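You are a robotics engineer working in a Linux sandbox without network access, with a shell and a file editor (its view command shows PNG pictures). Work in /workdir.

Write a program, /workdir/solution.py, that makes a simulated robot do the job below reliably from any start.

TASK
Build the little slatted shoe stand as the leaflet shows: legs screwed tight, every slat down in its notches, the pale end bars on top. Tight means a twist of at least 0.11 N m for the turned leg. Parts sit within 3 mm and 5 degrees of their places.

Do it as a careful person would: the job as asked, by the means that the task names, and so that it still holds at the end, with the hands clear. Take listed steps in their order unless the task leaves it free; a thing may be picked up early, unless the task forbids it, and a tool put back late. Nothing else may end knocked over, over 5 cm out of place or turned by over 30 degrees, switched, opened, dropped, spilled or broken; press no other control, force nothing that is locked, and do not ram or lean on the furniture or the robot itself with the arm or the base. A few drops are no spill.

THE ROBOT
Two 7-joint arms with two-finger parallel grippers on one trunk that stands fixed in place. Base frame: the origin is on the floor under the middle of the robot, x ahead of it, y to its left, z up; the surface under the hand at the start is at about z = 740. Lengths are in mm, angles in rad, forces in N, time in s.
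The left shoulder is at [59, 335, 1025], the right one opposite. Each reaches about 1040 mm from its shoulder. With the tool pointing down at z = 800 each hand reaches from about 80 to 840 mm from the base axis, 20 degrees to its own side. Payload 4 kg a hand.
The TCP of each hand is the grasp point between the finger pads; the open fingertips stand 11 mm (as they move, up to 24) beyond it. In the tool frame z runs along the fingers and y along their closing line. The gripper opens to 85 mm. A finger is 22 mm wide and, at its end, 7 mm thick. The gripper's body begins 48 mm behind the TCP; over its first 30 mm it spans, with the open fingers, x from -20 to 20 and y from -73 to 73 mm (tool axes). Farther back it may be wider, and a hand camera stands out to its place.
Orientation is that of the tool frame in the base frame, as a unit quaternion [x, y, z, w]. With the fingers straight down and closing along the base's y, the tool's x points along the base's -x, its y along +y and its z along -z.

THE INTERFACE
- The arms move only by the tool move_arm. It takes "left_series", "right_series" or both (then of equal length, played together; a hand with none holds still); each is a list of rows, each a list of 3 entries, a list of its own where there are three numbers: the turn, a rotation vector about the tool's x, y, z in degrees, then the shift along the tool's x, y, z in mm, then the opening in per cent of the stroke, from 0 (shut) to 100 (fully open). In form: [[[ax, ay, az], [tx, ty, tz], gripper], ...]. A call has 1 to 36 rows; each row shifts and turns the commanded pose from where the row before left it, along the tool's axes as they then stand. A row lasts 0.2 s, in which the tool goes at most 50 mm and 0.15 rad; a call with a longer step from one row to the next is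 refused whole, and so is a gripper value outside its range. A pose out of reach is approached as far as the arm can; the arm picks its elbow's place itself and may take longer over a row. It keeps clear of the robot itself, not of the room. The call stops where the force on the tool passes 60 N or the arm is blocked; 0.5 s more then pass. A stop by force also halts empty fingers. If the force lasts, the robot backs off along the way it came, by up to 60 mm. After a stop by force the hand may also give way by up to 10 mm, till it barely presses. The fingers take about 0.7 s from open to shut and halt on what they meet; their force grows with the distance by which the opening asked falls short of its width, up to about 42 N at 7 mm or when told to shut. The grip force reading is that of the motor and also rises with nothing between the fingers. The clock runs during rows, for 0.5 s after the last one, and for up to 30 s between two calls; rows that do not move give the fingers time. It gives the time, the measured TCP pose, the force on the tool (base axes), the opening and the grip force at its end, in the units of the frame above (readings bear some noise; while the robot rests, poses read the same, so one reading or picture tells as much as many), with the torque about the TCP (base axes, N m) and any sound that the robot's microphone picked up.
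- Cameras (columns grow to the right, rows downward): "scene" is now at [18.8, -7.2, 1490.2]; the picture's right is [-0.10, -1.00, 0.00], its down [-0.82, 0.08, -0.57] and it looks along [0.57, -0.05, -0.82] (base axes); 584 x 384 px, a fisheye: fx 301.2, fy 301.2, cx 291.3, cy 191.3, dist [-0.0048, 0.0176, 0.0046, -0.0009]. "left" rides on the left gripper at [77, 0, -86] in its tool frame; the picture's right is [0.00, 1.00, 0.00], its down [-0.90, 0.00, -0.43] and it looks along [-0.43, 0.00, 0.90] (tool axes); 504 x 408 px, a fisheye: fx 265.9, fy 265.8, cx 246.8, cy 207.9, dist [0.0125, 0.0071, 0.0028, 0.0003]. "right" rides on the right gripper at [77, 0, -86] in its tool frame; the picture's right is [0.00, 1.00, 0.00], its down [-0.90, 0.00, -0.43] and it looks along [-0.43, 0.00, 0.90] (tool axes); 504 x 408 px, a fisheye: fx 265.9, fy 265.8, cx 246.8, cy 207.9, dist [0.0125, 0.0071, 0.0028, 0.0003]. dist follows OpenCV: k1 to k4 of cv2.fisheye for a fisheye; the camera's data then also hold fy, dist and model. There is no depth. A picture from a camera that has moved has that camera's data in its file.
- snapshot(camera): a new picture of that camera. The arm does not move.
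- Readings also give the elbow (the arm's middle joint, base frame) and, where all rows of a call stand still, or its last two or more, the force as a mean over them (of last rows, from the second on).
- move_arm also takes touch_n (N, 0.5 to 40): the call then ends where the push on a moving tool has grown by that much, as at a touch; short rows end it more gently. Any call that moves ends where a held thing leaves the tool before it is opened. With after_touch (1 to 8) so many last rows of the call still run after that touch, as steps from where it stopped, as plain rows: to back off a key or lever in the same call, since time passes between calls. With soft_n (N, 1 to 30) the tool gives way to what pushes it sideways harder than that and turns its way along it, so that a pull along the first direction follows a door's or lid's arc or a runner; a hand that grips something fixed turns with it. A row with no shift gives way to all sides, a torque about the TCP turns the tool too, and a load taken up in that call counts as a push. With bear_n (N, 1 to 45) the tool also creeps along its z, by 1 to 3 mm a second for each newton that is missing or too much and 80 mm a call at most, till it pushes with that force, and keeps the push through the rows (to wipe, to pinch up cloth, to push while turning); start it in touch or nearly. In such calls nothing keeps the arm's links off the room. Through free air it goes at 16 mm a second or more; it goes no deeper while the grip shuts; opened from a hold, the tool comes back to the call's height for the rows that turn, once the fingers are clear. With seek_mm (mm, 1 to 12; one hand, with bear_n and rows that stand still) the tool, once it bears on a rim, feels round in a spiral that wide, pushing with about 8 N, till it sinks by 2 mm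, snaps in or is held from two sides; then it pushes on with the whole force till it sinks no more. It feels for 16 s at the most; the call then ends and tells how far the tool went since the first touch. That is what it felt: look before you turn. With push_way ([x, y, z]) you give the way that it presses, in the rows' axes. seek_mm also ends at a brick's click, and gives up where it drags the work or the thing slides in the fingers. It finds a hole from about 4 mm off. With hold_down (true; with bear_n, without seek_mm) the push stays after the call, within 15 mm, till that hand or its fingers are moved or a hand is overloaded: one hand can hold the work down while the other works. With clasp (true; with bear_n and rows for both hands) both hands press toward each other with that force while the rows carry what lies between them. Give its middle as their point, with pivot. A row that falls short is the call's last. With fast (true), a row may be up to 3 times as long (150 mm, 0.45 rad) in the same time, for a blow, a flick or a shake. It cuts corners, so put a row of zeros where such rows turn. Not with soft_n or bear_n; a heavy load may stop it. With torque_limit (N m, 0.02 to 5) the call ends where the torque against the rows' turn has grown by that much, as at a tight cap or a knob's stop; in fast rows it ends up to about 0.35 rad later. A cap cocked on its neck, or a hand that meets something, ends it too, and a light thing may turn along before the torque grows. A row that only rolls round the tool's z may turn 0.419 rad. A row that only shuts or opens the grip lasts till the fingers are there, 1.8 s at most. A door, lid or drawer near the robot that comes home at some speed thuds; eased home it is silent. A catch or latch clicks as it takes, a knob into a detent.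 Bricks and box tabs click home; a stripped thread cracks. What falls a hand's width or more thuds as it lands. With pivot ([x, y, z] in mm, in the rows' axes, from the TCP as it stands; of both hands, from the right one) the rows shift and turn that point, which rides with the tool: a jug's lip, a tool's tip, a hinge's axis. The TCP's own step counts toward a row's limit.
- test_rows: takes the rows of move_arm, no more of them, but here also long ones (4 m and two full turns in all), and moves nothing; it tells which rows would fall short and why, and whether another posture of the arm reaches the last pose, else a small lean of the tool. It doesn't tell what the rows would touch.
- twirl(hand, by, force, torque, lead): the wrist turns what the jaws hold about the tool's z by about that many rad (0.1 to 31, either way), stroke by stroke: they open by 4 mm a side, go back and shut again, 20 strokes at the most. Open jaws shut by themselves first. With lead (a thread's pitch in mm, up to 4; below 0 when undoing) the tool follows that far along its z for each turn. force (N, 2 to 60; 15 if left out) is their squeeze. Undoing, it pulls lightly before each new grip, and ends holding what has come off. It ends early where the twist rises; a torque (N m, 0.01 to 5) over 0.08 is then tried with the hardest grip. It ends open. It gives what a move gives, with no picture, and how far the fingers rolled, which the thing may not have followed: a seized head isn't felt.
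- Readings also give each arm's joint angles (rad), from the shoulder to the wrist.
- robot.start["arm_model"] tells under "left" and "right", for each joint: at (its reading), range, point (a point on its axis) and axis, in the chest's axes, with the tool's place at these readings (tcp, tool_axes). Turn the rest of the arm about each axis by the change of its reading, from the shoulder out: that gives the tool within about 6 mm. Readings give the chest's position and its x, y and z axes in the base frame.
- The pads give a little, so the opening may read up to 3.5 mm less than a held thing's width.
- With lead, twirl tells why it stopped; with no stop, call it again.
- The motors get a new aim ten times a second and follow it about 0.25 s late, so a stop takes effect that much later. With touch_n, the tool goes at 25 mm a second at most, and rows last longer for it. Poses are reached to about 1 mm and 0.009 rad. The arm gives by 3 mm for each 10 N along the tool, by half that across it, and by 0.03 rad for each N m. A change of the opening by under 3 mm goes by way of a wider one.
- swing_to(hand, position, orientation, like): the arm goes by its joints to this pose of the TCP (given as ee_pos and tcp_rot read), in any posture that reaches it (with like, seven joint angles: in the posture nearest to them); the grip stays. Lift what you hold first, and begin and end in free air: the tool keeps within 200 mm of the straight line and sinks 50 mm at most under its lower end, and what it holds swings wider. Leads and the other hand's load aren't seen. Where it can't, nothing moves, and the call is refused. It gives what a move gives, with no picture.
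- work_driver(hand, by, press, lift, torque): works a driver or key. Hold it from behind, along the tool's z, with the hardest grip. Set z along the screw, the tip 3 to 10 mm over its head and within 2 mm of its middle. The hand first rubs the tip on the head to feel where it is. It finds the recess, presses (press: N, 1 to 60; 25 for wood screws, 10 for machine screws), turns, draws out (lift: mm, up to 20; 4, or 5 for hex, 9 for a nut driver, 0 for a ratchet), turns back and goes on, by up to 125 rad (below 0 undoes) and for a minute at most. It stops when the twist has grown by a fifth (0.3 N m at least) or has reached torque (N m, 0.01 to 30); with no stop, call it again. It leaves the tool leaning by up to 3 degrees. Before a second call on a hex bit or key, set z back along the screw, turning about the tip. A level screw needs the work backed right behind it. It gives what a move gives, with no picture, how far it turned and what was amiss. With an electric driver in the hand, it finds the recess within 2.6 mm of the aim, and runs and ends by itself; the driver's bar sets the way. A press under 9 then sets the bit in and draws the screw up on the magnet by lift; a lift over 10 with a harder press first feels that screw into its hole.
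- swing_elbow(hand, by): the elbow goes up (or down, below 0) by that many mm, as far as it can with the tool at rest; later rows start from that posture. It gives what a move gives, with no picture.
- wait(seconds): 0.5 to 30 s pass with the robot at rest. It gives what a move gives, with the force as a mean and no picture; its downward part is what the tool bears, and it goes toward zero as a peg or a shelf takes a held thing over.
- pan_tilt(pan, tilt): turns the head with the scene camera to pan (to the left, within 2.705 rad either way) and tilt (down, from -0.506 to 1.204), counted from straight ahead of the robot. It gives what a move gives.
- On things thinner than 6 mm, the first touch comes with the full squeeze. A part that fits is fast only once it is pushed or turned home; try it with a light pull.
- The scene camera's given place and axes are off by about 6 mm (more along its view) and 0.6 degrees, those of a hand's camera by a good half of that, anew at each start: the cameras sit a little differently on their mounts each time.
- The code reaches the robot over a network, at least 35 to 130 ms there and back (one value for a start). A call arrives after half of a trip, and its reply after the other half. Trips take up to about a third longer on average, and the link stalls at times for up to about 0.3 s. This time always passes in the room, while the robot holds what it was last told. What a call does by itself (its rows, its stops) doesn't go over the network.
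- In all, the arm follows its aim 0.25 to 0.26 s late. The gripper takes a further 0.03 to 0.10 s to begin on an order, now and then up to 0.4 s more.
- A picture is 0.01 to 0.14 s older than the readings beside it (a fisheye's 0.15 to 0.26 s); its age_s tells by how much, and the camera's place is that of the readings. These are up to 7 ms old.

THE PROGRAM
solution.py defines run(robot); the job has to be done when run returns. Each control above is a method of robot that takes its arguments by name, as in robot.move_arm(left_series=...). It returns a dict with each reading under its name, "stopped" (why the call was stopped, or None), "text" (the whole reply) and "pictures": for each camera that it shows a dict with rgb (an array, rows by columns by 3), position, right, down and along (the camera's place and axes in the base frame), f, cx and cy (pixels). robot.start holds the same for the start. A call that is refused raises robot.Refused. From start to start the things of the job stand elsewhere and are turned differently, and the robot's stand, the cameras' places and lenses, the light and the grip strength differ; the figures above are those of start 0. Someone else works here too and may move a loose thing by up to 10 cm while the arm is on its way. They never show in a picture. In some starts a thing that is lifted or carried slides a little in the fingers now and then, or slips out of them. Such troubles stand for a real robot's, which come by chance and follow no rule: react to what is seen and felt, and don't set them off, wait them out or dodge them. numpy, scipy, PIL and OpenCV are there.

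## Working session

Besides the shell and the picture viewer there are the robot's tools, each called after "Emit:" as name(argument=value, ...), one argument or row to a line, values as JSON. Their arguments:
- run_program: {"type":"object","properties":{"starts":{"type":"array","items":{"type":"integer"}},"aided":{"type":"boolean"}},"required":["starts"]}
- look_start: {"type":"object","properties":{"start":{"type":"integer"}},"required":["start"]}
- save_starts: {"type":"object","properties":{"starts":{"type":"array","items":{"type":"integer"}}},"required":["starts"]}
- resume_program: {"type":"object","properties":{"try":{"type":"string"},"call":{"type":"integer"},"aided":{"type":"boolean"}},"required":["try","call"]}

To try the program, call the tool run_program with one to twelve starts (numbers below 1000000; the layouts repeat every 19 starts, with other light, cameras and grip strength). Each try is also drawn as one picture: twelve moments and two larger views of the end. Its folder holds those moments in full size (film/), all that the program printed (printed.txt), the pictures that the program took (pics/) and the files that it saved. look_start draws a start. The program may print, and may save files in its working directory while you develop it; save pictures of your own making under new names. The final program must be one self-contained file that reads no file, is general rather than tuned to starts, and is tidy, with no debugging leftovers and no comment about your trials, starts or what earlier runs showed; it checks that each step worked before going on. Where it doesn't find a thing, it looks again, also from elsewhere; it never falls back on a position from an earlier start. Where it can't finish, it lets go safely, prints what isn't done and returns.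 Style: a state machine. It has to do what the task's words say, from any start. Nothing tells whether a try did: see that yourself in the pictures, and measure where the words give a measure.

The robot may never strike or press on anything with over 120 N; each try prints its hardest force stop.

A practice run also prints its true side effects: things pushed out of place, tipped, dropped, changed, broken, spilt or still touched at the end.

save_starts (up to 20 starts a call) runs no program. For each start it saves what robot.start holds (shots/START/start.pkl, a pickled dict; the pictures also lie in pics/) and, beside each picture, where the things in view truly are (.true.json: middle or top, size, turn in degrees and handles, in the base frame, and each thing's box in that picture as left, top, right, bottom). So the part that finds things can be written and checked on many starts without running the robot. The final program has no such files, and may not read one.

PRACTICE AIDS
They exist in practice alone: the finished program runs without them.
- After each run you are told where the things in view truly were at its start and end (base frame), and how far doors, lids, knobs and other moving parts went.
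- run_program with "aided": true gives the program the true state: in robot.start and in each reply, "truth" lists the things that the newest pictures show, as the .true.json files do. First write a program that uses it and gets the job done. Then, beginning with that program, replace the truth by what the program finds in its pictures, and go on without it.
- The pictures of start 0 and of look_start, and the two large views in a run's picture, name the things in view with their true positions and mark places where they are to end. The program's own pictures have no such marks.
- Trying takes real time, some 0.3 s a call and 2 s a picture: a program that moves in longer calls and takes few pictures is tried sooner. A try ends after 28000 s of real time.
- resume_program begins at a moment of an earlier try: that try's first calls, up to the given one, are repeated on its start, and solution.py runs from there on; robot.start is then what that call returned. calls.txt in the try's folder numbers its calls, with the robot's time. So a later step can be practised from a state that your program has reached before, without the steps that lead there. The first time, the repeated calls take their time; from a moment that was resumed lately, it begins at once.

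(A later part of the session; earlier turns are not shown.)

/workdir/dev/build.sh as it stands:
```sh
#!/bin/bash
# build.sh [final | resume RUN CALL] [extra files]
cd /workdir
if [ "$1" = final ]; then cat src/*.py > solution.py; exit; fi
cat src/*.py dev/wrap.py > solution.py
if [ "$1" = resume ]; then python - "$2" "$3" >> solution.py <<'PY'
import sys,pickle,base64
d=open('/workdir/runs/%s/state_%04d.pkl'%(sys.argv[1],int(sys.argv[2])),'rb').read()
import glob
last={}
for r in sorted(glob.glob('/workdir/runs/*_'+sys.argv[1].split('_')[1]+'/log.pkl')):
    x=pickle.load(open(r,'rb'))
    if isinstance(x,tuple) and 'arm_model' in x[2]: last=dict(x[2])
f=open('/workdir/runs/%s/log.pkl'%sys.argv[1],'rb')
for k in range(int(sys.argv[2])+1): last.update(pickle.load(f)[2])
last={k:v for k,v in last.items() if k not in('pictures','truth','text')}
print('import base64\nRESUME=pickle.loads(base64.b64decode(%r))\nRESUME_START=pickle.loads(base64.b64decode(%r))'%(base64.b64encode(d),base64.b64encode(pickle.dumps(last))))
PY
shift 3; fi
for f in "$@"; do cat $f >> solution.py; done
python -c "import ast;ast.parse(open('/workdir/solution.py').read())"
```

```bash
cd /workdir; rm -rf src_ctx10; cp -r src src_ctx10; dev/build.sh final; wc -l solution.py; grep -n -i "truth\|pickle\|open(\|debug\|dbg\|trial\|TODO\|import " solution.py; echo ---; grep -n -i "start [0-9]\|starts\b\|earlier\| run[s ]" solution.py; echo ---; awk 'length>120' solution.py | wc -l; sed -n '/^# -* state machine/,/def say/p' solution.py; sed -n '/def recover/,$p' solution.py; md5sum solution.py
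```

```text
2436 solution.py
11:import functools
12:import itertools
13:from dataclasses import dataclass
14:from enum import Enum, auto
16:import cv2
17:import numpy as np
18:from scipy import ndimage
19:from scipy.spatial.transform import Rotation
---
7:Lengths are in mm and angles in rad. A pose is a 4 x 4 matrix. A part's x runs along it and its z
509:    crowded: np.ndarray     # another edge runs close beside it
510:    lengthwise: np.ndarray  # the edge runs along the shape's longest side
528:    run = tangents @ pixels.T - (tangents * pixels).sum(1)[:, None]
---
0
# ---------------------------------------------------------------------------------- state machine

class State(Enum):
    CALIBRATE = auto()      # find the frame, calibrate the hand cameras on it and find the parts
    CHOOSE = auto()         # pick the next part, its place, the hand and the grasp
    MAKE_ROOM = auto()      # draw the frame nearer if a stud is out of reach
    DRAG = auto()           # draw a part that is hemmed in into the open
    LOOK = auto()           # measure the part once more from just above it
    GRASP = auto()          # take the part and lift it
    MEASURE = auto()        # find how the part lies in the fingers
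    INSERT = auto()         # carry the part to its place and lower it until it is in
    SCREW = auto()          # turn a leg until it is tight
    VERIFY = auto()         # let go and see that the part sits
    SET_DOWN = auto()       # put the part on a free spot, to take it anew
    RECOVER = auto()        # after a mishap: empty the hand
    SURVEY = auto()         # look over the whole table again
    INSPECT = auto()        # look over the stand from several sides, after each step of the leaflet
    FINISH = auto()         # clear the hands and tell what isn't done


# Viewpoints of the left hand, mirrored for the right one: x and y from the frame's middle, z, yaw, lean, roll.
TABLE_VIEWS = [(-170, 400, 1000, 200), (10, 480, 1000, 180), (-130, 330, 1000, 90), (60, 300, 1000, 90),
               (15, 170, 1000, 0), (-150, 170, 1000, 0)]
FURTHER_VIEWS = [(-200, 150, 1000, 180), (-60, 520, 1000, 250), (100, 380, 1000, 135), (-200, 450, 1000, 60),
                 (60, 400, 1000, 30), (-250, 60, 1000, 20), (-130, 80, 1060, 0), (-20, 40, 1060, 90),
                 (30, 70, 1040, 180), (0, 230, 1060, 260)]
FRAME_VIEWS = [(-70, 60, 945, 0, -30), (-20, 110, 965, 0, 0, 30), (0, 20, 860, 0), (-20, 40, 945, 90),
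               (-40, 40, 945, 180)]
STAND_VIEWS = [(-10, 90, 1000, 0), (-140, 90, 975, 0, -30)]

TRAVEL_HEIGHT = 965.0       # of the tool, over standing legs
SWING_HEIGHT = 1100.0       # of the tool, for a change of posture
TIGHTENING_TORQUE = 0.2     # N m
THREAD_PITCH = 1.25
FRAME_LEEWAY = 41.0         # how far the frame may be drawn from where it stood
DRAG_LAG = 2.5              # by which a part stays behind the fingertips that draw it
MOST_MISHAPS = 24
MOST_CALIBRATIONS = 3
MOST_PULLS = 4              # at the frame
MOST_DRAGS = 8
MOST_TRIES = 4              # to get a part into its place, before it is measured again
MOST_MEASUREMENTS = 4       # of a part in the fingers, on account of a slip
MOST_MISSES = {SLAT: 4, LEG: 10, RAIL: 8, BAR: 8}       # before a part is taken anew


class Builder:
    """The state machine. Each state is a method that gives the next state or raises a Mishap."""

    def __init__(self, robot):
        self.link = Link(robot)
        self.arms = [Arm(self.link, "right"), Arm(self.link, "left")]
        self.scene = self.planner = self.plan = None
        self.active = None          # the arm that isn't parked
        self.first_frame = None     # the frame's pose before it was drawn
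        self.lifted = None          # the tool's pose at which the held part is measured
        self.belief = None          # where the held part's place may truly be
        self.in_doubt = False       # whether things may have moved since the last survey
        self.low_end = 1            # the end of the last slat that went in first
        self.mishaps = self.idle_surveys = self.pulls = self.drags = self.measurements = self.misses = 0

    def run(self):
        handlers = {State.CALIBRATE: self.calibrate, State.CHOOSE: self.choose, State.MAKE_ROOM: self.make_room,
                    State.DRAG: self.drag, State.LOOK: self.look, State.GRASP: self.grasp,
                    State.MEASURE: self.measure, State.INSERT: self.insert, State.SCREW: self.screw,
                    State.VERIFY: self.verify, State.SET_DOWN: self.set_down, State.RECOVER: self.recover,
                    State.SURVEY: self.survey, State.INSPECT: self.inspect}
        state = State.CALIBRATE
        while state is not State.FINISH:
            try:
                state = handlers[state]()
            except (Mishap, ValueError) as mishap:      # the latter from a fit that has no solution
                self.say(f"{state.name.lower()}: {mishap}")
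                self.mishaps += 1
                state = State.RECOVER if self.mishaps <= MOST_MISHAPS else State.FINISH
        self.finish()

    def say(self, text):
    def recover(self):
        if not self.link.mounts:
            return State.CALIBRATE if self.mishaps < MOST_CALIBRATIONS else State.FINISH
        self.in_doubt = True
        if self.plan:
            self.plan.part.failures += 1
        for arm in self.arms:
            if self.prepare_put_away(arm):
                return State.SET_DOWN
            self.lay_down(arm)
        return State.SURVEY

    def prepare_put_away(self, arm):
        """Tells whether the hand holds a part for which there is a free spot, and makes that the plan."""
        if not arm.held:
            return False
        arm.rise(20)
        plan = self.planner.plan_put_away(arm, self.plan.part.failures)
        self.plan = plan or self.plan
        return plan is not None

    def put_away(self, arm):
        if self.prepare_put_away(arm):
            self.set_down()

    def lay_down(self, arm):
        """The last resort for a held part: lowers it where it is until it touches, and lets go."""
        if arm.held:
            arm.feel(shifted(arm.aim, z=MAT_Z - arm.aim[2, 3]), 6.0, 4.0)
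            self.let_go(arm)

    def survey(self):
        views = [view for arm in self.arms_in_turn() for view in self.tour(arm, TABLE_VIEWS)]
        self.check_stand(views)
        self.find_parts(views)
        self.in_doubt = False
        return State.CHOOSE

    def check_stand(self, views):
        """Measures the stand, and gives the places whose parts are no longer in them; these count as open."""
        scene, faults = self.scene, []
        views = sorted(views, key=lambda view: norm(view.eye - scene.frame.middle))[:4]
        if not (scene.locate_stand(views) or scene.search_stand(views)):
            raise Mishap("the stand isn't found")
        for place in scene.exposed_places():
            if not (scene.still_seated(views, place) or scene.still_seated(self.look_over(scene.target(place)), place)):
                self.say(f"{place.name} is not in its place")
                place.seated = None
                faults.append(place)
        scene.claim_places(views)
        return faults

    def inspect(self):
        if self.check_stand([view for arm in self.arms_in_turn() for view in self.tour(arm, STAND_VIEWS)]):
            raise Mishap("the stand has to be put right")
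        return State.CHOOSE if self.scene.open_places() else State.FINISH

    def finish(self):
        for arm in self.arms_in_turn() if self.scene else ():
            for action in (self.put_away, self.lay_down, self.park):
                try:
                    action(arm)
                except Mishap as mishap:
                    self.say(f"finish: {mishap}")
        undone = [place.name for place in self.scene.places if place.seated is None] if self.scene else ["everything"]
        self.say("not done: " + ", ".join(undone) if undone else "the shoe stand is built")


def run(robot):
    Builder(robot).run()
bd49961167fdff05e6105e8ee61f3fa7  solution.py
```

Emit:
run_program(
  starts=[300,301,302,303,304,305,306,307,308,309,310,311],
  aided=false,
)

```text
start 300: the program ran to its end; ended at 1359 s after 489 calls; force stops 0; side effects: none; picture: runs/031_start300/film.png
truly, at the start (base frame, mm): notched rail middle [441.0, -319.0, 760.0], turned 0.0 degrees; pale end bar middle [521.0, -192.0, 755.0], turned 0.0 degrees; notched rail middle [451.0, -473.0, 757.0], turned -158.0 degrees; pale end bar middle [535.0, -243.0, 755.0], turned 2.0 degrees; slat middle [502.0, 506.0, 755.0], turned -179.0 degrees; slat middle [326.0, 533.0, 747.0], turned -96.0 degrees; slat middle [352.0, 325.0, 756.0], turned -157.0 degrees; slat middle [237.0, 62.0, 752.0], turned 180.0 degrees; slat middle [342.0, 168.0, 756.0], turned 60.0 degrees; slat middle [338.0, 88.0, 756.0], turned -90.0 degrees; slat middle [338.0, 22.0, 756.0], turned -90.0 degrees; slat middle [338.0, -44.0, 756.0], turned -90.0 degrees; slat middle [338.0, -110.0, 756.0], turned -90.0 degrees; slat middle [338.0, -176.0, 756.0], turned -90.0 degrees; slat middle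 [298.0, -252.0, 756.0], turned -76.0 degrees; turned leg middle [579.0, 443.0, 828.0], turned -79.0 degrees
truly, at the end (base frame, mm): notched rail middle [457.0, 31.0, 918.0], turned -90.0 degrees; pale end bar middle [517.0, 182.0, 936.0], turned 1.0 degrees; notched rail middle [579.0, 33.0, 918.0], turned 90.0 degrees; pale end bar middle [519.0, -117.0, 936.0], turned 0.0 degrees; slat middle [519.0, 98.0, 931.0], turned 90.0 degrees; slat middle [517.0, 53.0, 931.0], turned -89.0 degrees; slat middle [518.0, 141.0, 931.0], turned -89.0 degrees; slat middle [519.0, 10.0, 931.0], turned -89.0 degrees; slat middle [518.0, 133.0, 789.0], turned 90.0 degrees; slat middle [518.0, 83.0, 789.0], turned -89.0 degrees; slat middle [518.0, -18.0, 789.0], turned -90.0 degrees; slat middle [518.0, -68.0, 789.0], turned -90.0 degrees; slat middle [519.0, 33.0, 789.0], turned -90.0 degrees; slat middle [518.0, -78.0, 931.0], turned -89.0 degrees; slat middle [518.0, -34.0, 931.0], turned -89.0 degrees; turned leg middle [459.0, -118.0, 869.0], turned -130.0 degrees
[    90 s] loose: 11 x slat, 4 x leg, 2 x rail, 2 x end bar
[   156 s] lower slat 4 is in
[   189 s] lower slat 1 is in
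[   223 s] lower slat 2 is in
[   259 s] lower slat 5 is in
[   296 s] lower slat 3 is in
[   344 s] the end bar is set down to be taken anew
[   470 s] leg 4 is in
[   497 s] the leg is set down to be taken anew
[   629 s] leg 3 is in
[   749 s] leg 2 is in
[   891 s] leg 1 is in
[   948 s] rail 1 is in
[   981 s] rail 2 is in
[  1043 s] upper slat 1 is in
[  1080 s] upper slat 6 is in
[  1118 s] upper slat 2 is in
[  1154 s] upper slat 5 is in
[  1192 s] upper slat 4 is in
[  1237 s] upper slat 3 is in
[  1294 s] end bar 1 is in
[  1325 s] end bar 2 is in
[  1359 s] the shoe stand is built

start 301: the program ran to its end; ended at 1476 s after 553 calls; force stops 0; side effects: none; picture: runs/031_start301/film.png
truly, at the start (base frame, mm): notched rail middle [591.0, -418.0, 760.0], turned 0.0 degrees; pale end bar middle [671.0, -292.0, 755.0], turned 0.0 degrees; notched rail middle [598.0, -559.0, 757.0], turned 164.0 degrees; pale end bar middle [671.0, -354.0, 755.0], turned 0.0 degrees; slat middle [586.0, 271.0, 756.0], turned -100.0 degrees; slat middle [694.0, 373.0, 756.0], turned 104.0 degrees; slat middle [492.0, 417.0, 753.0], turned -72.0 degrees; slat middle [488.0, 120.0, 756.0], turned -90.0 degrees; slat middle [488.0, 54.0, 756.0], turned -90.0 degrees; slat middle [488.0, -12.0, 756.0], turned -90.0 degrees; slat middle [488.0, -78.0, 756.0], turned -90.0 degrees; slat middle [488.0, -144.0, 756.0], turned -90.0 degrees; slat middle [488.0, -210.0, 756.0], turned -90.0 degrees; slat middle [488.0, -276.0, 756.0], turned -90.0 degrees; slat middle [488.0, -342.0, 756.0], turned -90.0 degrees; turned leg middle [466.0, 252.0, 828.0], turned -7.0 degrees
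truly, at the end (base frame, mm): notched rail middle [561.0, -50.0, 918.0], turned -91.0 degrees; pale end bar middle [626.0, 98.0, 936.0], turned -1.0 degrees; notched rail middle [683.0, -54.0, 918.0], turned 89.0 degrees; pale end bar middle [619.0, -203.0, 936.0], turned -1.0 degrees; slat middle [624.0, 58.0, 931.0], turned -92.0 degrees; slat middle [623.0, -30.0, 931.0], turned 88.0 degrees; slat middle [623.0, -74.0, 931.0], turned -92.0 degrees; slat middle [625.0, 13.0, 931.0], turned -92.0 degrees; slat middle [624.0, 47.0, 789.0], turned -91.0 degrees; slat middle [623.0, -2.0, 789.0], turned -91.0 degrees; slat middle [622.0, -52.0, 789.0], turned -91.0 degrees; slat middle [622.0, -102.0, 789.0], turned -91.0 degrees; slat middle [620.0, -152.0, 789.0], turned -91.0 degrees; slat middle [621.0, -163.0, 931.0], turned -92.0 degrees; slat middle [620.0, -118.0, 931.0], turned -92.0 degrees; turned leg middle [565.0, 99.0, 869.0], turned -7.0 degrees
[    86 s] loose: 11 x slat, 4 x leg, 2 x rail, 2 x end bar
[   148 s] lower slat 5 is in
[   187 s] lower slat 1 is in
[   222 s] lower slat 2 is in
[   258 s] lower slat 3 is in
[   290 s] lower slat 4 is in
[   338 s] the slat is set down to be taken anew
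[   367 s] the end bar is set down to be taken anew
[   367 s] drawing the frame by [-36.  12.] mm
[   393 s] drawing the frame by [-4.  4.] mm
[   527 s] leg 4 is in
[   553 s] the leg is set down to be taken anew
[   708 s] leg 3 is in
[   829 s] leg 2 is in
[   853 s] the leg is set down to be taken anew
[   984 s] leg 1 is in
[  1072 s] rail 1 is in
[  1106 s] rail 2 is in
[  1171 s] upper slat 6 is in
[  1209 s] upper slat 1 is in
[  1243 s] upper slat 2 is in
[  1278 s] upper slat 5 is in
[  1318 s] upper slat 4 is in
[  1354 s] upper slat 3 is in
[  1413 s] end bar 1 is in
[  1442 s] end bar 2 is in
[  1476 s] the shoe stand is built

start 302: the program ran to its end; ended at 1753 s after 676 calls; force stops 0; side effects: none; picture: runs/031_start302/film.png
truly, at the start (base frame, mm): notched rail middle [591.0, -319.0, 760.0], turned 0.0 degrees; pale end bar middle [671.0, -192.0, 755.0], turned 0.0 degrees; notched rail middle [622.0, -438.0, 759.0], turned -175.0 degrees; pale end bar middle [717.0, -246.0, 755.0], turned -8.0 degrees; slat middle [702.0, 465.0, 756.0], turned -158.0 degrees; slat middle [490.0, 390.0, 756.0], turned -19.0 degrees; slat middle [564.0, 471.0, 756.0], turned -1.0 degrees; slat middle [424.0, 363.0, 756.0], turned -175.0 degrees; slat middle [488.0, 154.0, 756.0], turned -90.0 degrees; slat middle [488.0, 88.0, 756.0], turned -90.0 degrees; slat middle [488.0, 22.0, 756.0], turned -90.0 degrees; slat middle [488.0, -44.0, 756.0], turned -90.0 degrees; slat middle [488.0, -110.0, 756.0], turned -90.0 degrees; slat middle [488.0, -176.0, 756.0], turned -90.0 degrees; slat middle [488.0, -242.0, 756.0], turned -90.0 degrees; turned leg middle [805.0, 311.0, 828.0], turned 175.0 degrees
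truly, at the end (base frame, mm): notched rail middle [583.0, 30.0, 918.0], turned -91.0 degrees; pale end bar middle [647.0, 178.0, 936.0], turned 179.0 degrees; notched rail middle [704.0, 28.0, 918.0], turned 89.0 degrees; pale end bar middle [640.0, -121.0, 936.0], turned -1.0 degrees; slat middle [644.0, 8.0, 931.0], turned 89.0 degrees; slat middle [645.0, 140.0, 931.0], turned -91.0 degrees; slat middle [643.0, 52.0, 931.0], turned -91.0 degrees; slat middle [646.0, 96.0, 931.0], turned 89.0 degrees; slat middle [646.0, 128.0, 789.0], turned -91.0 degrees; slat middle [645.0, 78.0, 789.0], turned -91.0 degrees; slat middle [644.0, 28.0, 789.0], turned -91.0 degrees; slat middle [643.0, -22.0, 789.0], turned -91.0 degrees; slat middle [642.0, -71.0, 789.0], turned -91.0 degrees; slat middle [643.0, -36.0, 931.0], turned -91.0 degrees; slat middle [642.0, -80.0, 931.0], turned -91.0 degrees; turned leg middle [587.0, 180.0, 869.0], turned 145.0 degrees
[   196 s] loose: 11 x slat, 4 x leg, 2 x rail, 2 x end bar
[   259 s] lower slat 1 is in
[   291 s] lower slat 2 is in
[   332 s] lower slat 5 is in
[   369 s] lower slat 4 is in
[   405 s] lower slat 3 is in
[   458 s] the end bar is set down to be taken anew
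[   458 s] drawing the frame by [-24. -12.] mm
[   598 s] leg 4 is in
[   623 s] the leg is set down to be taken anew
[   753 s] leg 3 is in
[   782 s] the leg is set down to be taken anew
[   896 s] leg 2 is in
[   923 s] the leg is set down to be taken anew
[   951 s] insert: the leg has slid too far in the fingers
[   963 s] the leg is set down to be taken anew
[  1007 s] loose: 6 x slat, 1 x leg, 2 x rail, 2 x end bar
[  1141 s] leg 1 is in
[  1205 s] rail 1 is in
[  1211 s] look: the rail isn't where it was
[  1254 s] loose: 6 x slat, 0 x leg, 1 x rail, 2 x end bar
[  1290 s] the rail is set down to be taken anew
[  1320 s] rail 2 is in
[  1367 s] grasp: the slat slipped out of the left hand
[  1410 s] loose: 6 x slat, 0 x leg, 0 x rail, 2 x end bar
[  1450 s] upper slat 1 is in
[  1484 s] upper slat 2 is in
[  1523 s] upper slat 6 is in
[  1558 s] upper slat 5 is in
[  1592 s] upper slat 4 is in
[  1628 s] upper slat 3 is in
[  1685 s] end bar 1 is in
[  1719 s] end bar 2 is in
[  1753 s] the shoe stand is built

start 303: the program ran to its end; ended at 1434 s after 529 calls; force stops 0; side effects: none; picture: runs/031_start303/film.png
truly, at the start (base frame, mm): notched rail middle [556.0, -394.0, 760.0], turned -7.0 degrees; pale end bar middle [621.0, -242.0, 755.0], turned 0.0 degrees; notched rail middle [551.0, -493.0, 757.0], turned -3.0 degrees; pale end bar middle [621.0, -304.0, 755.0], turned 0.0 degrees; slat middle [438.0, 368.0, 756.0], turned -90.0 degrees; slat middle [415.0, 300.0, 756.0], turned 90.0 degrees; slat middle [438.0, 236.0, 756.0], turned -90.0 degrees; slat middle [438.0, 170.0, 756.0], turned -90.0 degrees; slat middle [438.0, 104.0, 756.0], turned -90.0 degrees; slat middle [438.0, 38.0, 756.0], turned -90.0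 degrees; slat middle [438.0, -28.0, 756.0], turned -90.0 degrees; slat middle [438.0, -94.0, 756.0], turned -90.0 degrees; slat middle [438.0, -160.0, 756.0], turned -90.0 degrees; slat middle [438.0, -226.0, 756.0], turned -90.0 degrees; slat middle [438.0, -292.0, 756.0], turned -90.0 degrees; turned leg middle [719.0, 349.0, 828.0], turned -80.0 degrees
truly, at the end (base frame, mm): notched rail middle [558.0, -18.0, 918.0], turned -90.0 degrees; pale end bar middle [618.0, 131.0, 936.0], turned 180.0 degrees; notched rail middle [679.0, -18.0, 918.0], turned 90.0 degrees; pale end bar middle [619.0, -169.0, 936.0], turned 0.0 degrees; slat middle [620.0, -39.0, 931.0], turned -90.0 degrees; slat middle [618.0, 5.0, 931.0], turned 90.0 degrees; slat middle [619.0, 48.0, 931.0], turned -90.0 degrees; slat middle [618.0, 93.0, 931.0], turned -90.0 degrees; slat middle [619.0, 82.0, 789.0], turned -90.0 degrees; slat middle [619.0, 32.0, 789.0], turned -90.0 degrees; slat middle [619.0, -18.0, 789.0], turned -90.0 degrees; slat middle [619.0, -68.0, 789.0], turned -90.0 degrees; slat middle [619.0, -118.0, 789.0], turned -90.0 degrees; slat middle [618.0, -128.0, 931.0], turned -90.0 degrees; slat middle [620.0, -84.0, 931.0], turned -90.0 degrees; turned leg middle [679.0, -168.0, 869.0], turned -140.0 degrees
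[    86 s] loose: 11 x slat, 4 x leg, 2 x rail, 2 x end bar
[   151 s] lower slat 5 is in
[   183 s] lower slat 4 is in
[   215 s] lower slat 3 is in
[   251 s] lower slat 2 is in
[   291 s] lower slat 1 is in
[   343 s] the end bar is set down to be taken anew
[   463 s] leg 4 is in
[   488 s] the leg is set down to be taken anew
[   619 s] leg 3 is in
[   744 s] leg 2 is in
[   771 s] the leg is set down to be taken anew
[   901 s] leg 1 is in
[   974 s] rail 1 is in
[   980 s] no rail can be brought to its place
[  1031 s] loose: 6 x slat, 0 x leg, 1 x rail, 2 x end bar
[  1072 s] rail 2 is in
[  1127 s] upper slat 6 is in
[  1164 s] upper slat 5 is in
[  1203 s] upper slat 1 is in
[  1237 s] upper slat 2 is in
[  1276 s] upper slat 4 is in
[  1310 s] upper slat 3 is in
[  1366 s] end bar 1 is in
[  1401 s] end bar 2 is in
[  1434 s] the shoe stand is built

start 304: the program ran to its end; ended at 1400 s after 510 calls; force stops 0; side effects: none; picture: runs/031_start304/film.png
truly, at the start (base frame, mm): notched rail middle [541.0, -368.0, 760.0], turned 0.0 degrees; pale end bar middle [621.0, -242.0, 755.0], turned 0.0 degrees; notched rail middle [546.0, -516.0, 758.0], turned 31.0 degrees; pale end bar middle [703.0, -310.0, 755.0], turned -4.0 degrees; slat middle [438.0, 368.0, 756.0], turned -90.0 degrees; slat middle [446.0, 292.0, 756.0], turned 88.0 degrees; slat middle [478.0, 466.0, 753.0], turned -89.0 degrees; slat middle [455.0, 186.0, 756.0], turned -73.0 degrees; slat middle [438.0, 104.0, 756.0], turned -90.0 degrees; slat middle [438.0, 38.0, 756.0], turned -90.0 degrees; slat middle [438.0, -28.0, 756.0], turned -90.0 degrees; slat middle [438.0, -94.0, 756.0], turned -90.0 degrees; slat middle [438.0, -160.0, 756.0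], turned -90.0 degrees; slat middle [438.0, -226.0, 756.0], turned -90.0 degrees; slat middle [438.0, -292.0, 756.0], turned -90.0 degrees; turned leg middle [567.0, 388.0, 828.0], turned -150.0 degrees
truly, at the end (base frame, mm): notched rail middle [558.0, -16.0, 918.0], turned -90.0 degrees; pale end bar middle [619.0, 132.0, 936.0], turned 0.0 degrees; notched rail middle [679.0, -18.0, 918.0], turned 90.0 degrees; pale end bar middle [617.0, -167.0, 936.0], turned 0.0 degrees; slat middle [618.0, 5.0, 931.0], turned -91.0 degrees; slat middle [620.0, 48.0, 931.0], turned 89.0 degrees; slat middle [620.0, -39.0, 931.0], turned -91.0 degrees; slat middle [619.0, 93.0, 931.0], turned -91.0 degrees; slat middle [619.0, 83.0, 789.0], turned -90.0 degrees; slat middle [619.0, 33.0, 789.0], turned -90.0 degrees; slat middle [619.0, -17.0, 789.0], turned -90.0 degrees; slat middle [618.0, -67.0, 789.0], turned -90.0 degrees; slat middle [618.0, -116.0, 789.0], turned -90.0 degrees; slat middle [619.0, -127.0, 931.0], turned -91.0 degrees; slat middle [618.0, -84.0, 931.0], turned -91.0 degrees; turned leg middle [559.0, 133.0, 869.0], turned -178.0 degrees
[    88 s] loose: 11 x slat, 4 x leg, 2 x rail, 2 x end bar
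[   154 s] lower slat 5 is in
[   187 s] lower slat 4 is in
[   220 s] lower slat 3 is in
[   256 s] lower slat 2 is in
[   298 s] lower slat 1 is in
[   351 s] the end bar is set down to be taken anew
[   472 s] leg 4 is in
[   499 s] the leg is set down to be taken anew
[   630 s] leg 3 is in
[   750 s] leg 2 is in
[   778 s] the leg is set down to be taken anew
[   907 s] leg 1 is in
[   974 s] rail 1 is in
[  1011 s] rail 2 is in
[  1068 s] upper slat 6 is in
[  1108 s] upper slat 1 is in
[  1143 s] upper slat 2 is in
[  1183 s] upper slat 5 is in
[  1218 s] upper slat 4 is in
[  1242 s] the slat is set down to be taken anew
[  1277 s] upper slat 3 is in
[  1335 s] end bar 1 is in
[  1365 s] end bar 2 is in
[  1400 s] the shoe stand is built

start 305: the program ran to its end; ended at 1564 s after 566 calls; force stops 0; side effects: none; picture: runs/031_start305/film.png
truly, at the start (base frame, mm): notched rail middle [441.0, -269.0, 760.0], turned 0.0 degrees; pale end bar middle [521.0, -142.0, 755.0], turned 0.0 degrees; notched rail middle [446.0, -417.0, 758.0], turned -31.0 degrees; pale end bar middle [521.0, -204.0, 755.0], turned 0.0 degrees; slat middle [263.0, 504.0, 756.0], turned -4.0 degrees; slat middle [371.0, 402.0, 756.0], turned -103.0 degrees; slat middle [630.0, 440.0, 756.0], turned 179.0 degrees; slat middle [473.0, 599.0, 747.0], turned -113.0 degrees; slat middle [338.0, 204.0, 756.0], turned -90.0 degrees; slat middle [338.0, 138.0, 756.0], turned -90.0 degrees; slat middle [338.0, 72.0, 756.0], turned -90.0 degrees; slat middle [338.0, 6.0, 756.0], turned -90.0 degrees; slat middle [338.0, -60.0, 756.0], turned -90.0 degrees; slat middle [303.0, -112.0, 756.0], turned -81.0 degrees; slat middle [338.0, -192.0, 756.0],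 turned -90.0 degrees; turned leg middle [338.0, 289.0, 828.0], turned 12.0 degrees
truly, at the end (base frame, mm): notched rail middle [449.0, 84.0, 918.0], turned -93.0 degrees; pale end bar middle [519.0, 230.0, 936.0], turned -3.0 degrees; notched rail middle [571.0, 77.0, 918.0], turned 87.0 degrees; pale end bar middle [500.0, -68.0, 936.0], turned -3.0 degrees; slat middle [511.0, 102.0, 931.0], turned -93.0 degrees; slat middle [516.0, 190.0, 931.0], turned -93.0 degrees; slat middle [515.0, 146.0, 931.0], turned 87.0 degrees; slat middle [510.0, 58.0, 931.0], turned -94.0 degrees; slat middle [506.0, 14.0, 931.0], turned -93.0 degrees; slat middle [502.0, -30.0, 931.0], turned -93.0 degrees; slat middle [510.0, 81.0, 789.0], turned -93.0 degrees; slat middle [507.0, 31.0, 789.0], turned -93.0 degrees; slat middle [513.0, 131.0, 789.0], turned -93.0 degrees; slat middle [505.0, -18.0, 789.0], turned -93.0 degrees; slat middle [516.0, 181.0, 789.0], turned -93.0 degrees; turned leg middle [561.0, -72.0, 869.0], turned -20.0 degrees
[    91 s] loose: 11 x slat, 4 x leg, 2 x rail, 2 x end bar
[   135 s] grasp: the fingers met something on the way down
[   190 s] loose: 11 x slat, 4 x leg, 2 x rail, 2 x end bar
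[   230 s] lower slat 2 is in
[   278 s] lower slat 3 is in
[   314 s] lower slat 1 is in
[   360 s] lower slat 4 is in
[   396 s] lower slat 5 is in
[   454 s] the end bar is set down to be taken anew
[   591 s] leg 4 is in
[   731 s] leg 3 is in
[   850 s] leg 2 is in
[   970 s] leg 1 is in
[  1065 s] rail 1 is in
[  1100 s] rail 2 is in
[  1163 s] upper slat 6 is in
[  1200 s] upper slat 5 is in
[  1236 s] upper slat 4 is in
[  1273 s] upper slat 3 is in
[  1273 s] drawing one slat into the open
[  1355 s] loose: 2 x slat, 0 x leg, 0 x rail, 2 x end bar
[  1403 s] upper slat 1 is in
[  1440 s] upper slat 2 is in
[  1494 s] end bar 1 is in
[  1531 s] end bar 2 is in
[  1564 s] the shoe stand is built

start 306: the program ran to its end; ended at 1493 s after 559 calls; force stops 0; side effects: none; picture: runs/031_start306/film.png
truly, at the start (base frame, mm): notched rail middle [541.0, -419.0, 760.0], turned 0.0 degrees; pale end bar middle [621.0, -292.0, 755.0], turned 0.0 degrees; notched rail middle [524.0, -538.0, 759.0], turned -10.0 degrees; pale end bar middle [621.0, -354.0, 755.0], turned 0.0 degrees; slat middle [500.0, 359.0, 756.0], turned -55.0 degrees; slat middle [374.0, 293.0, 756.0], turned 161.0 degrees; slat middle [438.0, 186.0, 756.0], turned -90.0 degrees; slat middle [409.0, 125.0, 756.0], turned 110.0 degrees; slat middle [438.0, 54.0, 756.0], turned -90.0 degrees; slat middle [438.0, -12.0, 756.0], turned -90.0 degrees; slat middle [438.0, -78.0, 756.0], turned -90.0 degrees; slat middle [410.0, -132.0, 756.0], turned 103.0 degrees; slat middle [438.0, -210.0, 756.0], turned -90.0 degrees; slat middle [438.0, -276.0, 756.0], turned -90.0 degrees; slat middle [438.0, -342.0, 756.0], turned -90.0 degrees; turned leg middle [605.0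, 364.0, 828.0], turned 27.0 degrees
truly, at the end (base frame, mm): notched rail middle [552.0, -61.0, 918.0], turned -91.0 degrees; pale end bar middle [614.0, 88.0, 936.0], turned -1.0 degrees; notched rail middle [673.0, -62.0, 918.0], turned 89.0 degrees; pale end bar middle [612.0, -211.0, 936.0], turned -1.0 degrees; slat middle [612.0, -39.0, 931.0], turned -90.0 degrees; slat middle [611.0, -83.0, 931.0], turned 89.0 degrees; slat middle [614.0, 5.0, 931.0], turned -91.0 degrees; slat middle [614.0, 49.0, 931.0], turned 89.0 degrees; slat middle [614.0, 38.0, 789.0], turned -91.0 degrees; slat middle [613.0, -12.0, 789.0], turned -91.0 degrees; slat middle [613.0, -62.0, 789.0], turned -91.0 degrees; slat middle [612.0, -112.0, 789.0], turned 90.0 degrees; slat middle [612.0, -162.0, 789.0], turned -91.0 degrees; slat middle [610.0, -171.0, 931.0], turned -91.0 degrees; slat middle [613.0, -127.0, 931.0], turned -91.0 degrees; turned leg middle [554.0, 89.0, 869.0], turned -1.0 degrees
[    87 s] loose: 11 x slat, 4 x leg, 2 x rail, 2 x end bar
[   153 s] lower slat 5 is in
[   167 s] grasp: the fingers shut at 0 mm, not at 26 mm
[   214 s] loose: 10 x slat, 4 x leg, 2 x rail, 2 x end bar
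[   258 s] lower slat 1 is in
[   295 s] lower slat 4 is in
[   331 s] lower slat 2 is in
[   366 s] lower slat 3 is in
[   416 s] the end bar is set down to be taken anew
[   548 s] leg 4 is in
[   571 s] the leg is set down to be taken anew
[   717 s] leg 3 is in
[   836 s] leg 2 is in
[   863 s] the leg is set down to be taken anew
[   984 s] leg 1 is in
[  1050 s] rail 1 is in
[  1100 s] rail 2 is in
[  1160 s] upper slat 6 is in
[  1194 s] upper slat 5 is in
[  1233 s] upper slat 1 is in
[  1267 s] upper slat 2 is in
[  1306 s] upper slat 4 is in
[  1356 s] upper slat 3 is in
[  1426 s] end bar 1 is in
[  1459 s] end bar 2 is in
[  1493 s] the shoe stand is built

start 307: the program ran to its end; ended at 1422 s after 510 calls; force stops 0; side effects: none; picture: runs/031_start307/film.png
truly, at the start (base frame, mm): notched rail middle [491.0, -369.0, 760.0], turned 0.0 degrees; pale end bar middle [571.0, -242.0, 755.0], turned 0.0 degrees; notched rail middle [507.0, -428.0, 760.0], turned -4.0 degrees; pale end bar middle [520.0, -530.0, 746.0], turned -11.0 degrees; slat middle [517.0, 346.0, 756.0], turned 94.0 degrees; slat middle [360.0, 338.0, 756.0], turned -77.0 degrees; slat middle [407.0, 255.0, 756.0], turned -85.0 degrees; slat middle [388.0, 170.0, 756.0], turned -90.0 degrees; slat middle [344.0, 121.0, 756.0], turned 89.0 degrees; slat middle [388.0, 38.0, 756.0], turned -90.0 degrees; slat middle [366.0, -30.0, 756.0], turned -67.0 degrees; slat middle [388.0, -94.0, 756.0], turned -90.0 degrees; slat middle [388.0, -160.0, 756.0], turned -90.0 degrees; slat middle [388.0, -226.0, 756.0], turned -90.0 degrees; slat middle [388.0, -292.0, 756.0], turned -90.0 degrees; turned leg middle [652.0, 367.0, 828.0], turned 178.0 degrees
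truly, at the end (base frame, mm): notched rail middle [505.0, -10.0, 918.0], turned -91.0 degrees; pale end bar middle [563.0, -160.0, 936.0], turned -1.0 degrees; notched rail middle [626.0, -12.0, 918.0], turned 89.0 degrees; pale end bar middle [568.0, 139.0, 936.0], turned -1.0 degrees; slat middle [566.0, 99.0, 931.0], turned 89.0 degrees; slat middle [566.0, -34.0, 931.0], turned -91.0 degrees; slat middle [567.0, 89.0, 789.0], turned -91.0 degrees; slat middle [567.0, 55.0, 931.0], turned -91.0 degrees; slat middle [566.0, 11.0, 931.0], turned 89.0 degrees; slat middle [567.0, 39.0, 789.0], turned -91.0 degrees; slat middle [566.0, -11.0, 789.0], turned -91.0 degrees; slat middle [564.0, -111.0, 789.0], turned -91.0 degrees; slat middle [565.0, -60.0, 789.0], turned -91.0 degrees; slat middle [565.0, -77.0, 931.0], turned -91.0 degrees; slat middle [565.0, -121.0, 931.0], turned -91.0 degrees; turned leg middle [508.0, 140.0, 869.0], turned 150.0 degrees
[    96 s] loose: 11 x slat, 4 x leg, 2 x rail, 2 x end bar
[   159 s] lower slat 4 is in
[   192 s] lower slat 1 is in
[   228 s] lower slat 2 is in
[   266 s] lower slat 5 is in
[   315 s] lower slat 3 is in
[   362 s] the end bar is set down to be taken anew
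[   483 s] leg 4 is in
[   508 s] the leg is set down to be taken anew
[   638 s] leg 3 is in
[   759 s] leg 2 is in
[   898 s] leg 1 is in
[   966 s] rail 1 is in
[   998 s] rail 2 is in
[  1059 s] upper slat 2 is in
[  1094 s] upper slat 6 is in
[  1128 s] upper slat 5 is in
[  1166 s] upper slat 4 is in
[  1206 s] upper slat 1 is in
[  1272 s] upper slat 3 is in
[  1328 s] end bar 1 is in
[  1388 s] end bar 2 is in
[  1422 s] the shoe stand is built

start 308: the program ran to its end; ended at 1358 s after 487 calls; force stops 0; side effects: none; picture: runs/031_start308/film.png
truly, at the start (base frame, mm): notched rail middle [441.0, -419.0, 760.0], turned 0.0 degrees; pale end bar middle [521.0, -292.0, 755.0], turned 0.0 degrees; notched rail middle [441.0, -484.0, 760.0], turned 0.0 degrees; pale end bar middle [521.0, -354.0, 755.0], turned 0.0 degrees; slat middle [349.0, 379.0, 756.0], turned 92.0 degrees; slat middle [338.0, 252.0, 756.0], turned -90.0 degrees; slat middle [324.0, 209.0, 756.0], turned 86.0 degrees; slat middle [338.0, 120.0, 756.0], turned -90.0 degrees; slat middle [351.0, 53.0, 756.0], turned -84.0 degrees; slat middle [338.0, -12.0, 756.0], turned -90.0 degrees; slat middle [338.0, -78.0, 756.0], turned -90.0 degrees; slat middle [338.0, -144.0, 756.0], turned -90.0 degrees; slat middle [338.0, -210.0, 756.0], turned -90.0 degrees; slat middle [338.0, -276.0, 756.0], turned -90.0 degrees; slat middle [338.0, -342.0, 756.0], turned -90.0 degrees; turned leg middle [458.0, 191.0, 828.0], turned 86.0 degrees
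truly, at the end (base frame, mm): notched rail middle [576.0, -62.0, 918.0], turned 88.0 degrees; pale end bar middle [520.0, 90.0, 936.0], turned -2.0 degrees; notched rail middle [455.0, -57.0, 918.0], turned -92.0 degrees; pale end bar middle [511.0, -209.0, 936.0], turned -2.0 degrees; slat middle [519.0, 51.0, 931.0], turned 88.0 degrees; slat middle [517.0, -37.0, 931.0], turned -93.0 degrees; slat middle [517.0, 6.0, 931.0], turned 87.0 degrees; slat middle [516.0, -60.0, 789.0], turned -92.0 degrees; slat middle [518.0, 40.0, 789.0], turned -92.0 degrees; slat middle [517.0, -10.0, 789.0], turned -92.0 degrees; slat middle [514.0, -110.0, 789.0], turned -92.0 degrees; slat middle [513.0, -160.0, 789.0], turned -92.0 degrees; slat middle [513.0, -125.0, 931.0], turned -92.0 degrees; slat middle [516.0, -81.0, 931.0], turned -93.0 degrees; slat middle [513.0, -169.0, 931.0], turned -92.0 degrees; turned leg middle [571.0, -211.0, 869.0], turned 58.0 degrees
[   101 s] loose: 11 x slat, 4 x leg, 2 x rail, 2 x end bar
[   166 s] lower slat 5 is in
[   202 s] lower slat 1 is in
[   238 s] lower slat 4 is in
[   270 s] lower slat 2 is in
[   307 s] lower slat 3 is in
[   359 s] the end bar is set down to be taken anew
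[   496 s] leg 4 is in
[   617 s] leg 3 is in
[   738 s] leg 2 is in
[   880 s] leg 1 is in
[   959 s] rail 2 is in
[   990 s] rail 1 is in
[  1055 s] upper slat 2 is in
[  1089 s] upper slat 3 is in
[  1124 s] upper slat 6 is in
[  1162 s] upper slat 1 is in
[  1198 s] upper slat 5 is in
[  1235 s] upper slat 4 is in
[  1294 s] end bar 1 is in
[  1324 s] end bar 2 is in
[  1358 s] the shoe stand is built

start 309: the program ran to its end; ended at 1655 s after 596 calls; force stops 0; side effects: none; picture: runs/031_start309/film.png
truly, at the start (base frame, mm): notched rail middle [491.0, -369.0, 760.0], turned 0.0 degrees; pale end bar middle [571.0, -242.0, 755.0], turned 0.0 degrees; notched rail middle [491.0, -434.0, 760.0], turned 0.0 degrees; pale end bar middle [571.0, -304.0, 755.0], turned 0.0 degrees; slat middle [392.0, 461.0, 751.0], turned -90.0 degrees; slat middle [388.0, 302.0, 756.0], turned -90.0 degrees; slat middle [388.0, 236.0, 756.0], turned -90.0 degrees; slat middle [388.0, 170.0, 756.0], turned -90.0 degrees; slat middle [388.0, 104.0, 756.0], turned -90.0 degrees; slat middle [388.0, 38.0, 756.0], turned -90.0 degrees; slat middle [388.0, -28.0, 756.0], turned -90.0 degrees; slat middle [388.0, -94.0, 756.0], turned -90.0 degrees; slat middle [388.0, -160.0, 756.0], turned -90.0 degrees; slat middle [388.0, -226.0, 756.0], turned -90.0 degrees; slat middle [550.0, -520.0, 747.0], turned 96.0 degrees; turned leg middle [511.0, 268.0, 828.0], turned -19.0 degrees
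truly, at the end (base frame, mm): notched rail middle [504.0, -11.0, 918.0], turned -90.0 degrees; pale end bar middle [565.0, 139.0, 936.0], turned 0.0 degrees; notched rail middle [626.0, -11.0, 918.0], turned 90.0 degrees; pale end bar middle [565.0, -161.0, 936.0], turned 0.0 degrees; slat middle [566.0, -77.0, 931.0], turned -90.0 degrees; slat middle [565.0, 11.0, 931.0], turned -90.0 degrees; slat middle [565.0, 99.0, 931.0], turned -90.0 degrees; slat middle [565.0, -12.0, 789.0], turned -90.0 degrees; slat middle [565.0, 88.0, 789.0], turned -90.0 degrees; slat middle [565.0, 38.0, 789.0], turned -90.0 degrees; slat middle [565.0, 56.0, 931.0], turned 90.0 degrees; slat middle [565.0, -112.0, 789.0], turned -90.0 degrees; slat middle [565.0, -62.0, 789.0], turned -90.0 degrees; slat middle [564.0, -33.0, 931.0], turned -90.0 degrees; slat middle [564.0, -121.0, 931.0], turned 90.0 degrees; turned leg middle [625.0, 138.0, 869.0], turned -17.0 degrees
[    91 s] loose: 11 x slat, 4 x leg, 2 x rail, 2 x end bar
[   158 s] lower slat 5 is in
[   192 s] lower slat 4 is in
[   208 s] insert: the slat slipped out of the left hand
[   350 s] loose: 9 x slat, 4 x leg, 2 x rail, 2 x end bar
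[   406 s] the slat is set down to be taken anew
[   441 s] lower slat 1 is in
[   478 s] lower slat 2 is in
[   517 s] lower slat 3 is in
[   570 s] the end bar is set down to be taken anew
[   699 s] leg 4 is in
[   725 s] the leg is set down to be taken anew
[   857 s] leg 3 is in
[   978 s] leg 2 is in
[  1130 s] leg 1 is in
[  1204 s] rail 1 is in
[  1238 s] rail 2 is in
[  1300 s] upper slat 6 is in
[  1337 s] upper slat 5 is in
[  1373 s] upper slat 3 is in
[  1409 s] upper slat 4 is in
[  1449 s] upper slat 1 is in
[  1491 s] upper slat 2 is in
[  1550 s] end bar 1 is in
[  1621 s] end bar 2 is in
[  1655 s] the shoe stand is built

start 310: the program ran to its end; ended at 1360 s after 501 calls; force stops 0; side effects: none; picture: runs/031_start310/film.png
truly, at the start (base frame, mm): notched rail middle [491.0, -269.0, 760.0], turned 0.0 degrees; pale end bar middle [571.0, -142.0, 755.0], turned 0.0 degrees; notched rail middle [583.0, -332.0, 760.0], turned -5.0 degrees; pale end bar middle [571.0, -204.0, 755.0], turned 0.0 degrees; slat middle [421.0, 444.0, 756.0], turned -9.0 degrees; slat middle [524.0, 364.0, 756.0], turned -167.0 degrees; slat middle [388.0, 336.0, 756.0], turned -90.0 degrees; slat middle [388.0, 270.0, 756.0], turned -90.0 degrees; slat middle [388.0, 204.0, 756.0], turned -90.0 degrees; slat middle [388.0, 138.0, 756.0], turned -90.0 degrees; slat middle [388.0, 72.0, 756.0], turned -90.0 degrees; slat middle [388.0, 6.0, 756.0], turned -90.0 degrees; slat middle [388.0, -60.0, 756.0], turned -90.0 degrees; slat middle [388.0, -126.0, 756.0], turned -90.0 degrees; slat middle [405.0, -179.0, 756.0], turned -96.0 degrees; turned leg middle [557.0, 511.0, 828.0], turned -107.0 degrees
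truly, at the end (base frame, mm): notched rail middle [621.0, 79.0, 918.0], turned 87.0 degrees; pale end bar middle [569.0, 231.0, 936.0], turned 177.0 degrees; notched rail middle [500.0, 85.0, 918.0], turned -93.0 degrees; pale end bar middle [553.0, -68.0, 936.0], turned -3.0 degrees; slat middle [560.0, 59.0, 931.0], turned -93.0 degrees; slat middle [560.0, 104.0, 931.0], turned 87.0 degrees; slat middle [565.0, 147.0, 931.0], turned -93.0 degrees; slat middle [566.0, 191.0, 931.0], turned -93.0 degrees; slat middle [566.0, 182.0, 789.0], turned -93.0 degrees; slat middle [563.0, 133.0, 789.0], turned -93.0 degrees; slat middle [558.0, 32.0, 789.0], turned -93.0 degrees; slat middle [556.0, -18.0, 789.0], turned -93.0 degrees; slat middle [561.0, 83.0, 789.0], turned -93.0 degrees; slat middle [556.0, 15.0, 931.0], turned -93.0 degrees; slat middle [556.0, -28.0, 931.0], turned -93.0 degrees; turned leg middle [508.0, 235.0, 869.0], turned -140.0 degrees
[    89 s] loose: 11 x slat, 4 x leg, 2 x rail, 2 x end bar
[   150 s] lower slat 5 is in
[   187 s] lower slat 4 is in
[   219 s] lower slat 2 is in
[   251 s] lower slat 1 is in
[   283 s] lower slat 3 is in
[   332 s] the end bar is set down to be taken anew
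[   453 s] leg 4 is in
[   479 s] the leg is set down to be taken anew
[   610 s] leg 3 is in
[   730 s] leg 2 is in
[   852 s] leg 1 is in
[   920 s] rail 1 is in
[   952 s] rail 2 is in
[  1012 s] upper slat 6 is in
[  1049 s] verify: upper slat 1 doesn't sit in its place
[  1096 s] loose: 4 x slat, 0 x leg, 0 x rail, 2 x end bar
[  1131 s] upper slat 2 is in
[  1170 s] upper slat 5 is in
[  1205 s] upper slat 4 is in
[  1240 s] upper slat 3 is in
[  1292 s] end bar 1 is in
[  1327 s] end bar 2 is in
[  1360 s] the shoe stand is built

start 311: the program ran to its end; ended at 1454 s after 539 calls; force stops 0; side effects: none; picture: runs/031_start311/film.png
truly, at the start (base frame, mm): notched rail middle [524.0, -453.0, 751.0], turned -172.0 degrees; pale end bar middle [571.0, -142.0, 755.0], turned 0.0 degrees; notched rail middle [491.0, -334.0, 760.0], turned 0.0 degrees; pale end bar middle [571.0, -204.0, 755.0], turned 0.0 degrees; slat middle [583.0, 537.0, 756.0], turned -78.0 degrees; slat middle [344.0, 461.0, 756.0], turned 25.0 degrees; slat middle [354.0, 348.0, 756.0], turned 86.0 degrees; slat middle [388.0, 270.0, 756.0], turned -90.0 degrees; slat middle [388.0, 204.0, 756.0], turned -90.0 degrees; slat middle [388.0, 138.0, 756.0], turned -90.0 degrees; slat middle [388.0, 72.0, 756.0], turned -90.0 degrees; slat middle [388.0, 6.0, 756.0], turned -90.0 degrees; slat middle [388.0, -60.0, 756.0], turned -90.0 degrees; slat middle [388.0, -126.0, 756.0], turned -90.0 degrees; slat middle [388.0, -192.0, 756.0], turned -90.0 degrees; turned leg middle [484.0, 513.0, 828.0], turned -104.0 degrees
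truly, at the end (base frame, mm): notched rail middle [504.0, 84.0, 918.0], turned -90.0 degrees; pale end bar middle [562.0, 234.0, 936.0], turned -180.0 degrees; notched rail middle [625.0, 85.0, 918.0], turned 90.0 degrees; pale end bar middle [566.0, -66.0, 936.0], turned 1.0 degrees; slat middle [563.0, 195.0, 931.0], turned -90.0 degrees; slat middle [563.0, 151.0, 931.0], turned -90.0 degrees; slat middle [563.0, 184.0, 789.0], turned 90.0 degrees; slat middle [565.0, 63.0, 931.0], turned -90.0 degrees; slat middle [564.0, 107.0, 931.0], turned -90.0 degrees; slat middle [564.0, 134.0, 789.0], turned -90.0 degrees; slat middle [565.0, 84.0, 789.0], turned -90.0 degrees; slat middle [565.0, 35.0, 789.0], turned -90.0 degrees; slat middle [565.0, -15.0, 789.0], turned -90.0 degrees; slat middle [565.0, -25.0, 931.0], turned -90.0 degrees; slat middle [566.0, 19.0, 931.0], turned -90.0 degrees; turned leg middle [503.0, 234.0, 869.0], turned -131.0 degrees
[    88 s] loose: 11 x slat, 4 x leg, 2 x rail, 2 x end bar
[   129 s] grasp: the fingers met something on the way down
[   173 s] loose: 11 x slat, 4 x leg, 2 x rail, 2 x end bar
[   213 s] lower slat 2 is in
[   246 s] lower slat 3 is in
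[   278 s] lower slat 1 is in
[   314 s] lower slat 4 is in
[   354 s] lower slat 5 is in
[   408 s] the end bar is set down to be taken anew
[   529 s] leg 4 is in
[   556 s] the leg is set down to be taken anew
[   688 s] leg 3 is in
[   809 s] leg 2 is in
[   934 s] leg 1 is in
[   992 s] rail 1 is in
[  1024 s] rail 2 is in
[  1084 s] upper slat 1 is in
[  1121 s] upper slat 2 is in
[  1158 s] upper slat 6 is in
[  1194 s] upper slat 5 is in
[  1229 s] upper slat 4 is in
[  1266 s] upper slat 3 is in
[  1322 s] end bar 1 is in
[  1336 s] grasp: the end bar slipped out of the right hand
[  1382 s] loose: 0 x slat, 0 x leg, 0 x rail, 1 x end bar
[  1421 s] end bar 2 is in
[  1454 s] the shoe stand is built
```

```bash
cd /workdir && md5sum solution.py && wc -l solution.py && ls runs | tail -15 && ls runs/031_start311 && tail -30 runs/031_start311/printed.txt
```

```text
bd49961167fdff05e6105e8ee61f3fa7  solution.py
2436 solution.py
030_start212
030_start213
030_start214
031_start300
031_start301
031_start302
031_start303
031_start304
031_start305
031_start306
031_start307
031_start308
031_start309
031_start310
031_start311
calls.txt
film
film.png
pics
printed.txt
solution.py
[    88 s] loose: 11 x slat, 4 x leg, 2 x rail, 2 x end bar
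[   129 s] grasp: the fingers met something on the way down
[   173 s] loose: 11 x slat, 4 x leg, 2 x rail, 2 x end bar
[   213 s] lower slat 2 is in
[   246 s] lower slat 3 is in
[   278 s] lower slat 1 is in
[   314 s] lower slat 4 is in
[   354 s] lower slat 5 is in
[   408 s] the end bar is set down to be taken anew
[   529 s] leg 4 is in
[   556 s] the leg is set down to be taken anew
[   688 s] leg 3 is in
[   809 s] leg 2 is in
[   934 s] leg 1 is in
[   992 s] rail 1 is in
[  1024 s] rail 2 is in
[  1084 s] upper slat 1 is in
[  1121 s] upper slat 2 is in
[  1158 s] upper slat 6 is in
[  1194 s] upper slat 5 is in
[  1229 s] upper slat 4 is in
[  1266 s] upper slat 3 is in
[  1322 s] end bar 1 is in
[  1336 s] grasp: the end bar slipped out of the right hand
[  1382 s] loose: 0 x slat, 0 x leg, 0 x rail, 1 x end bar
[  1421 s] end bar 2 is in
[  1454 s] the shoe stand is built
```

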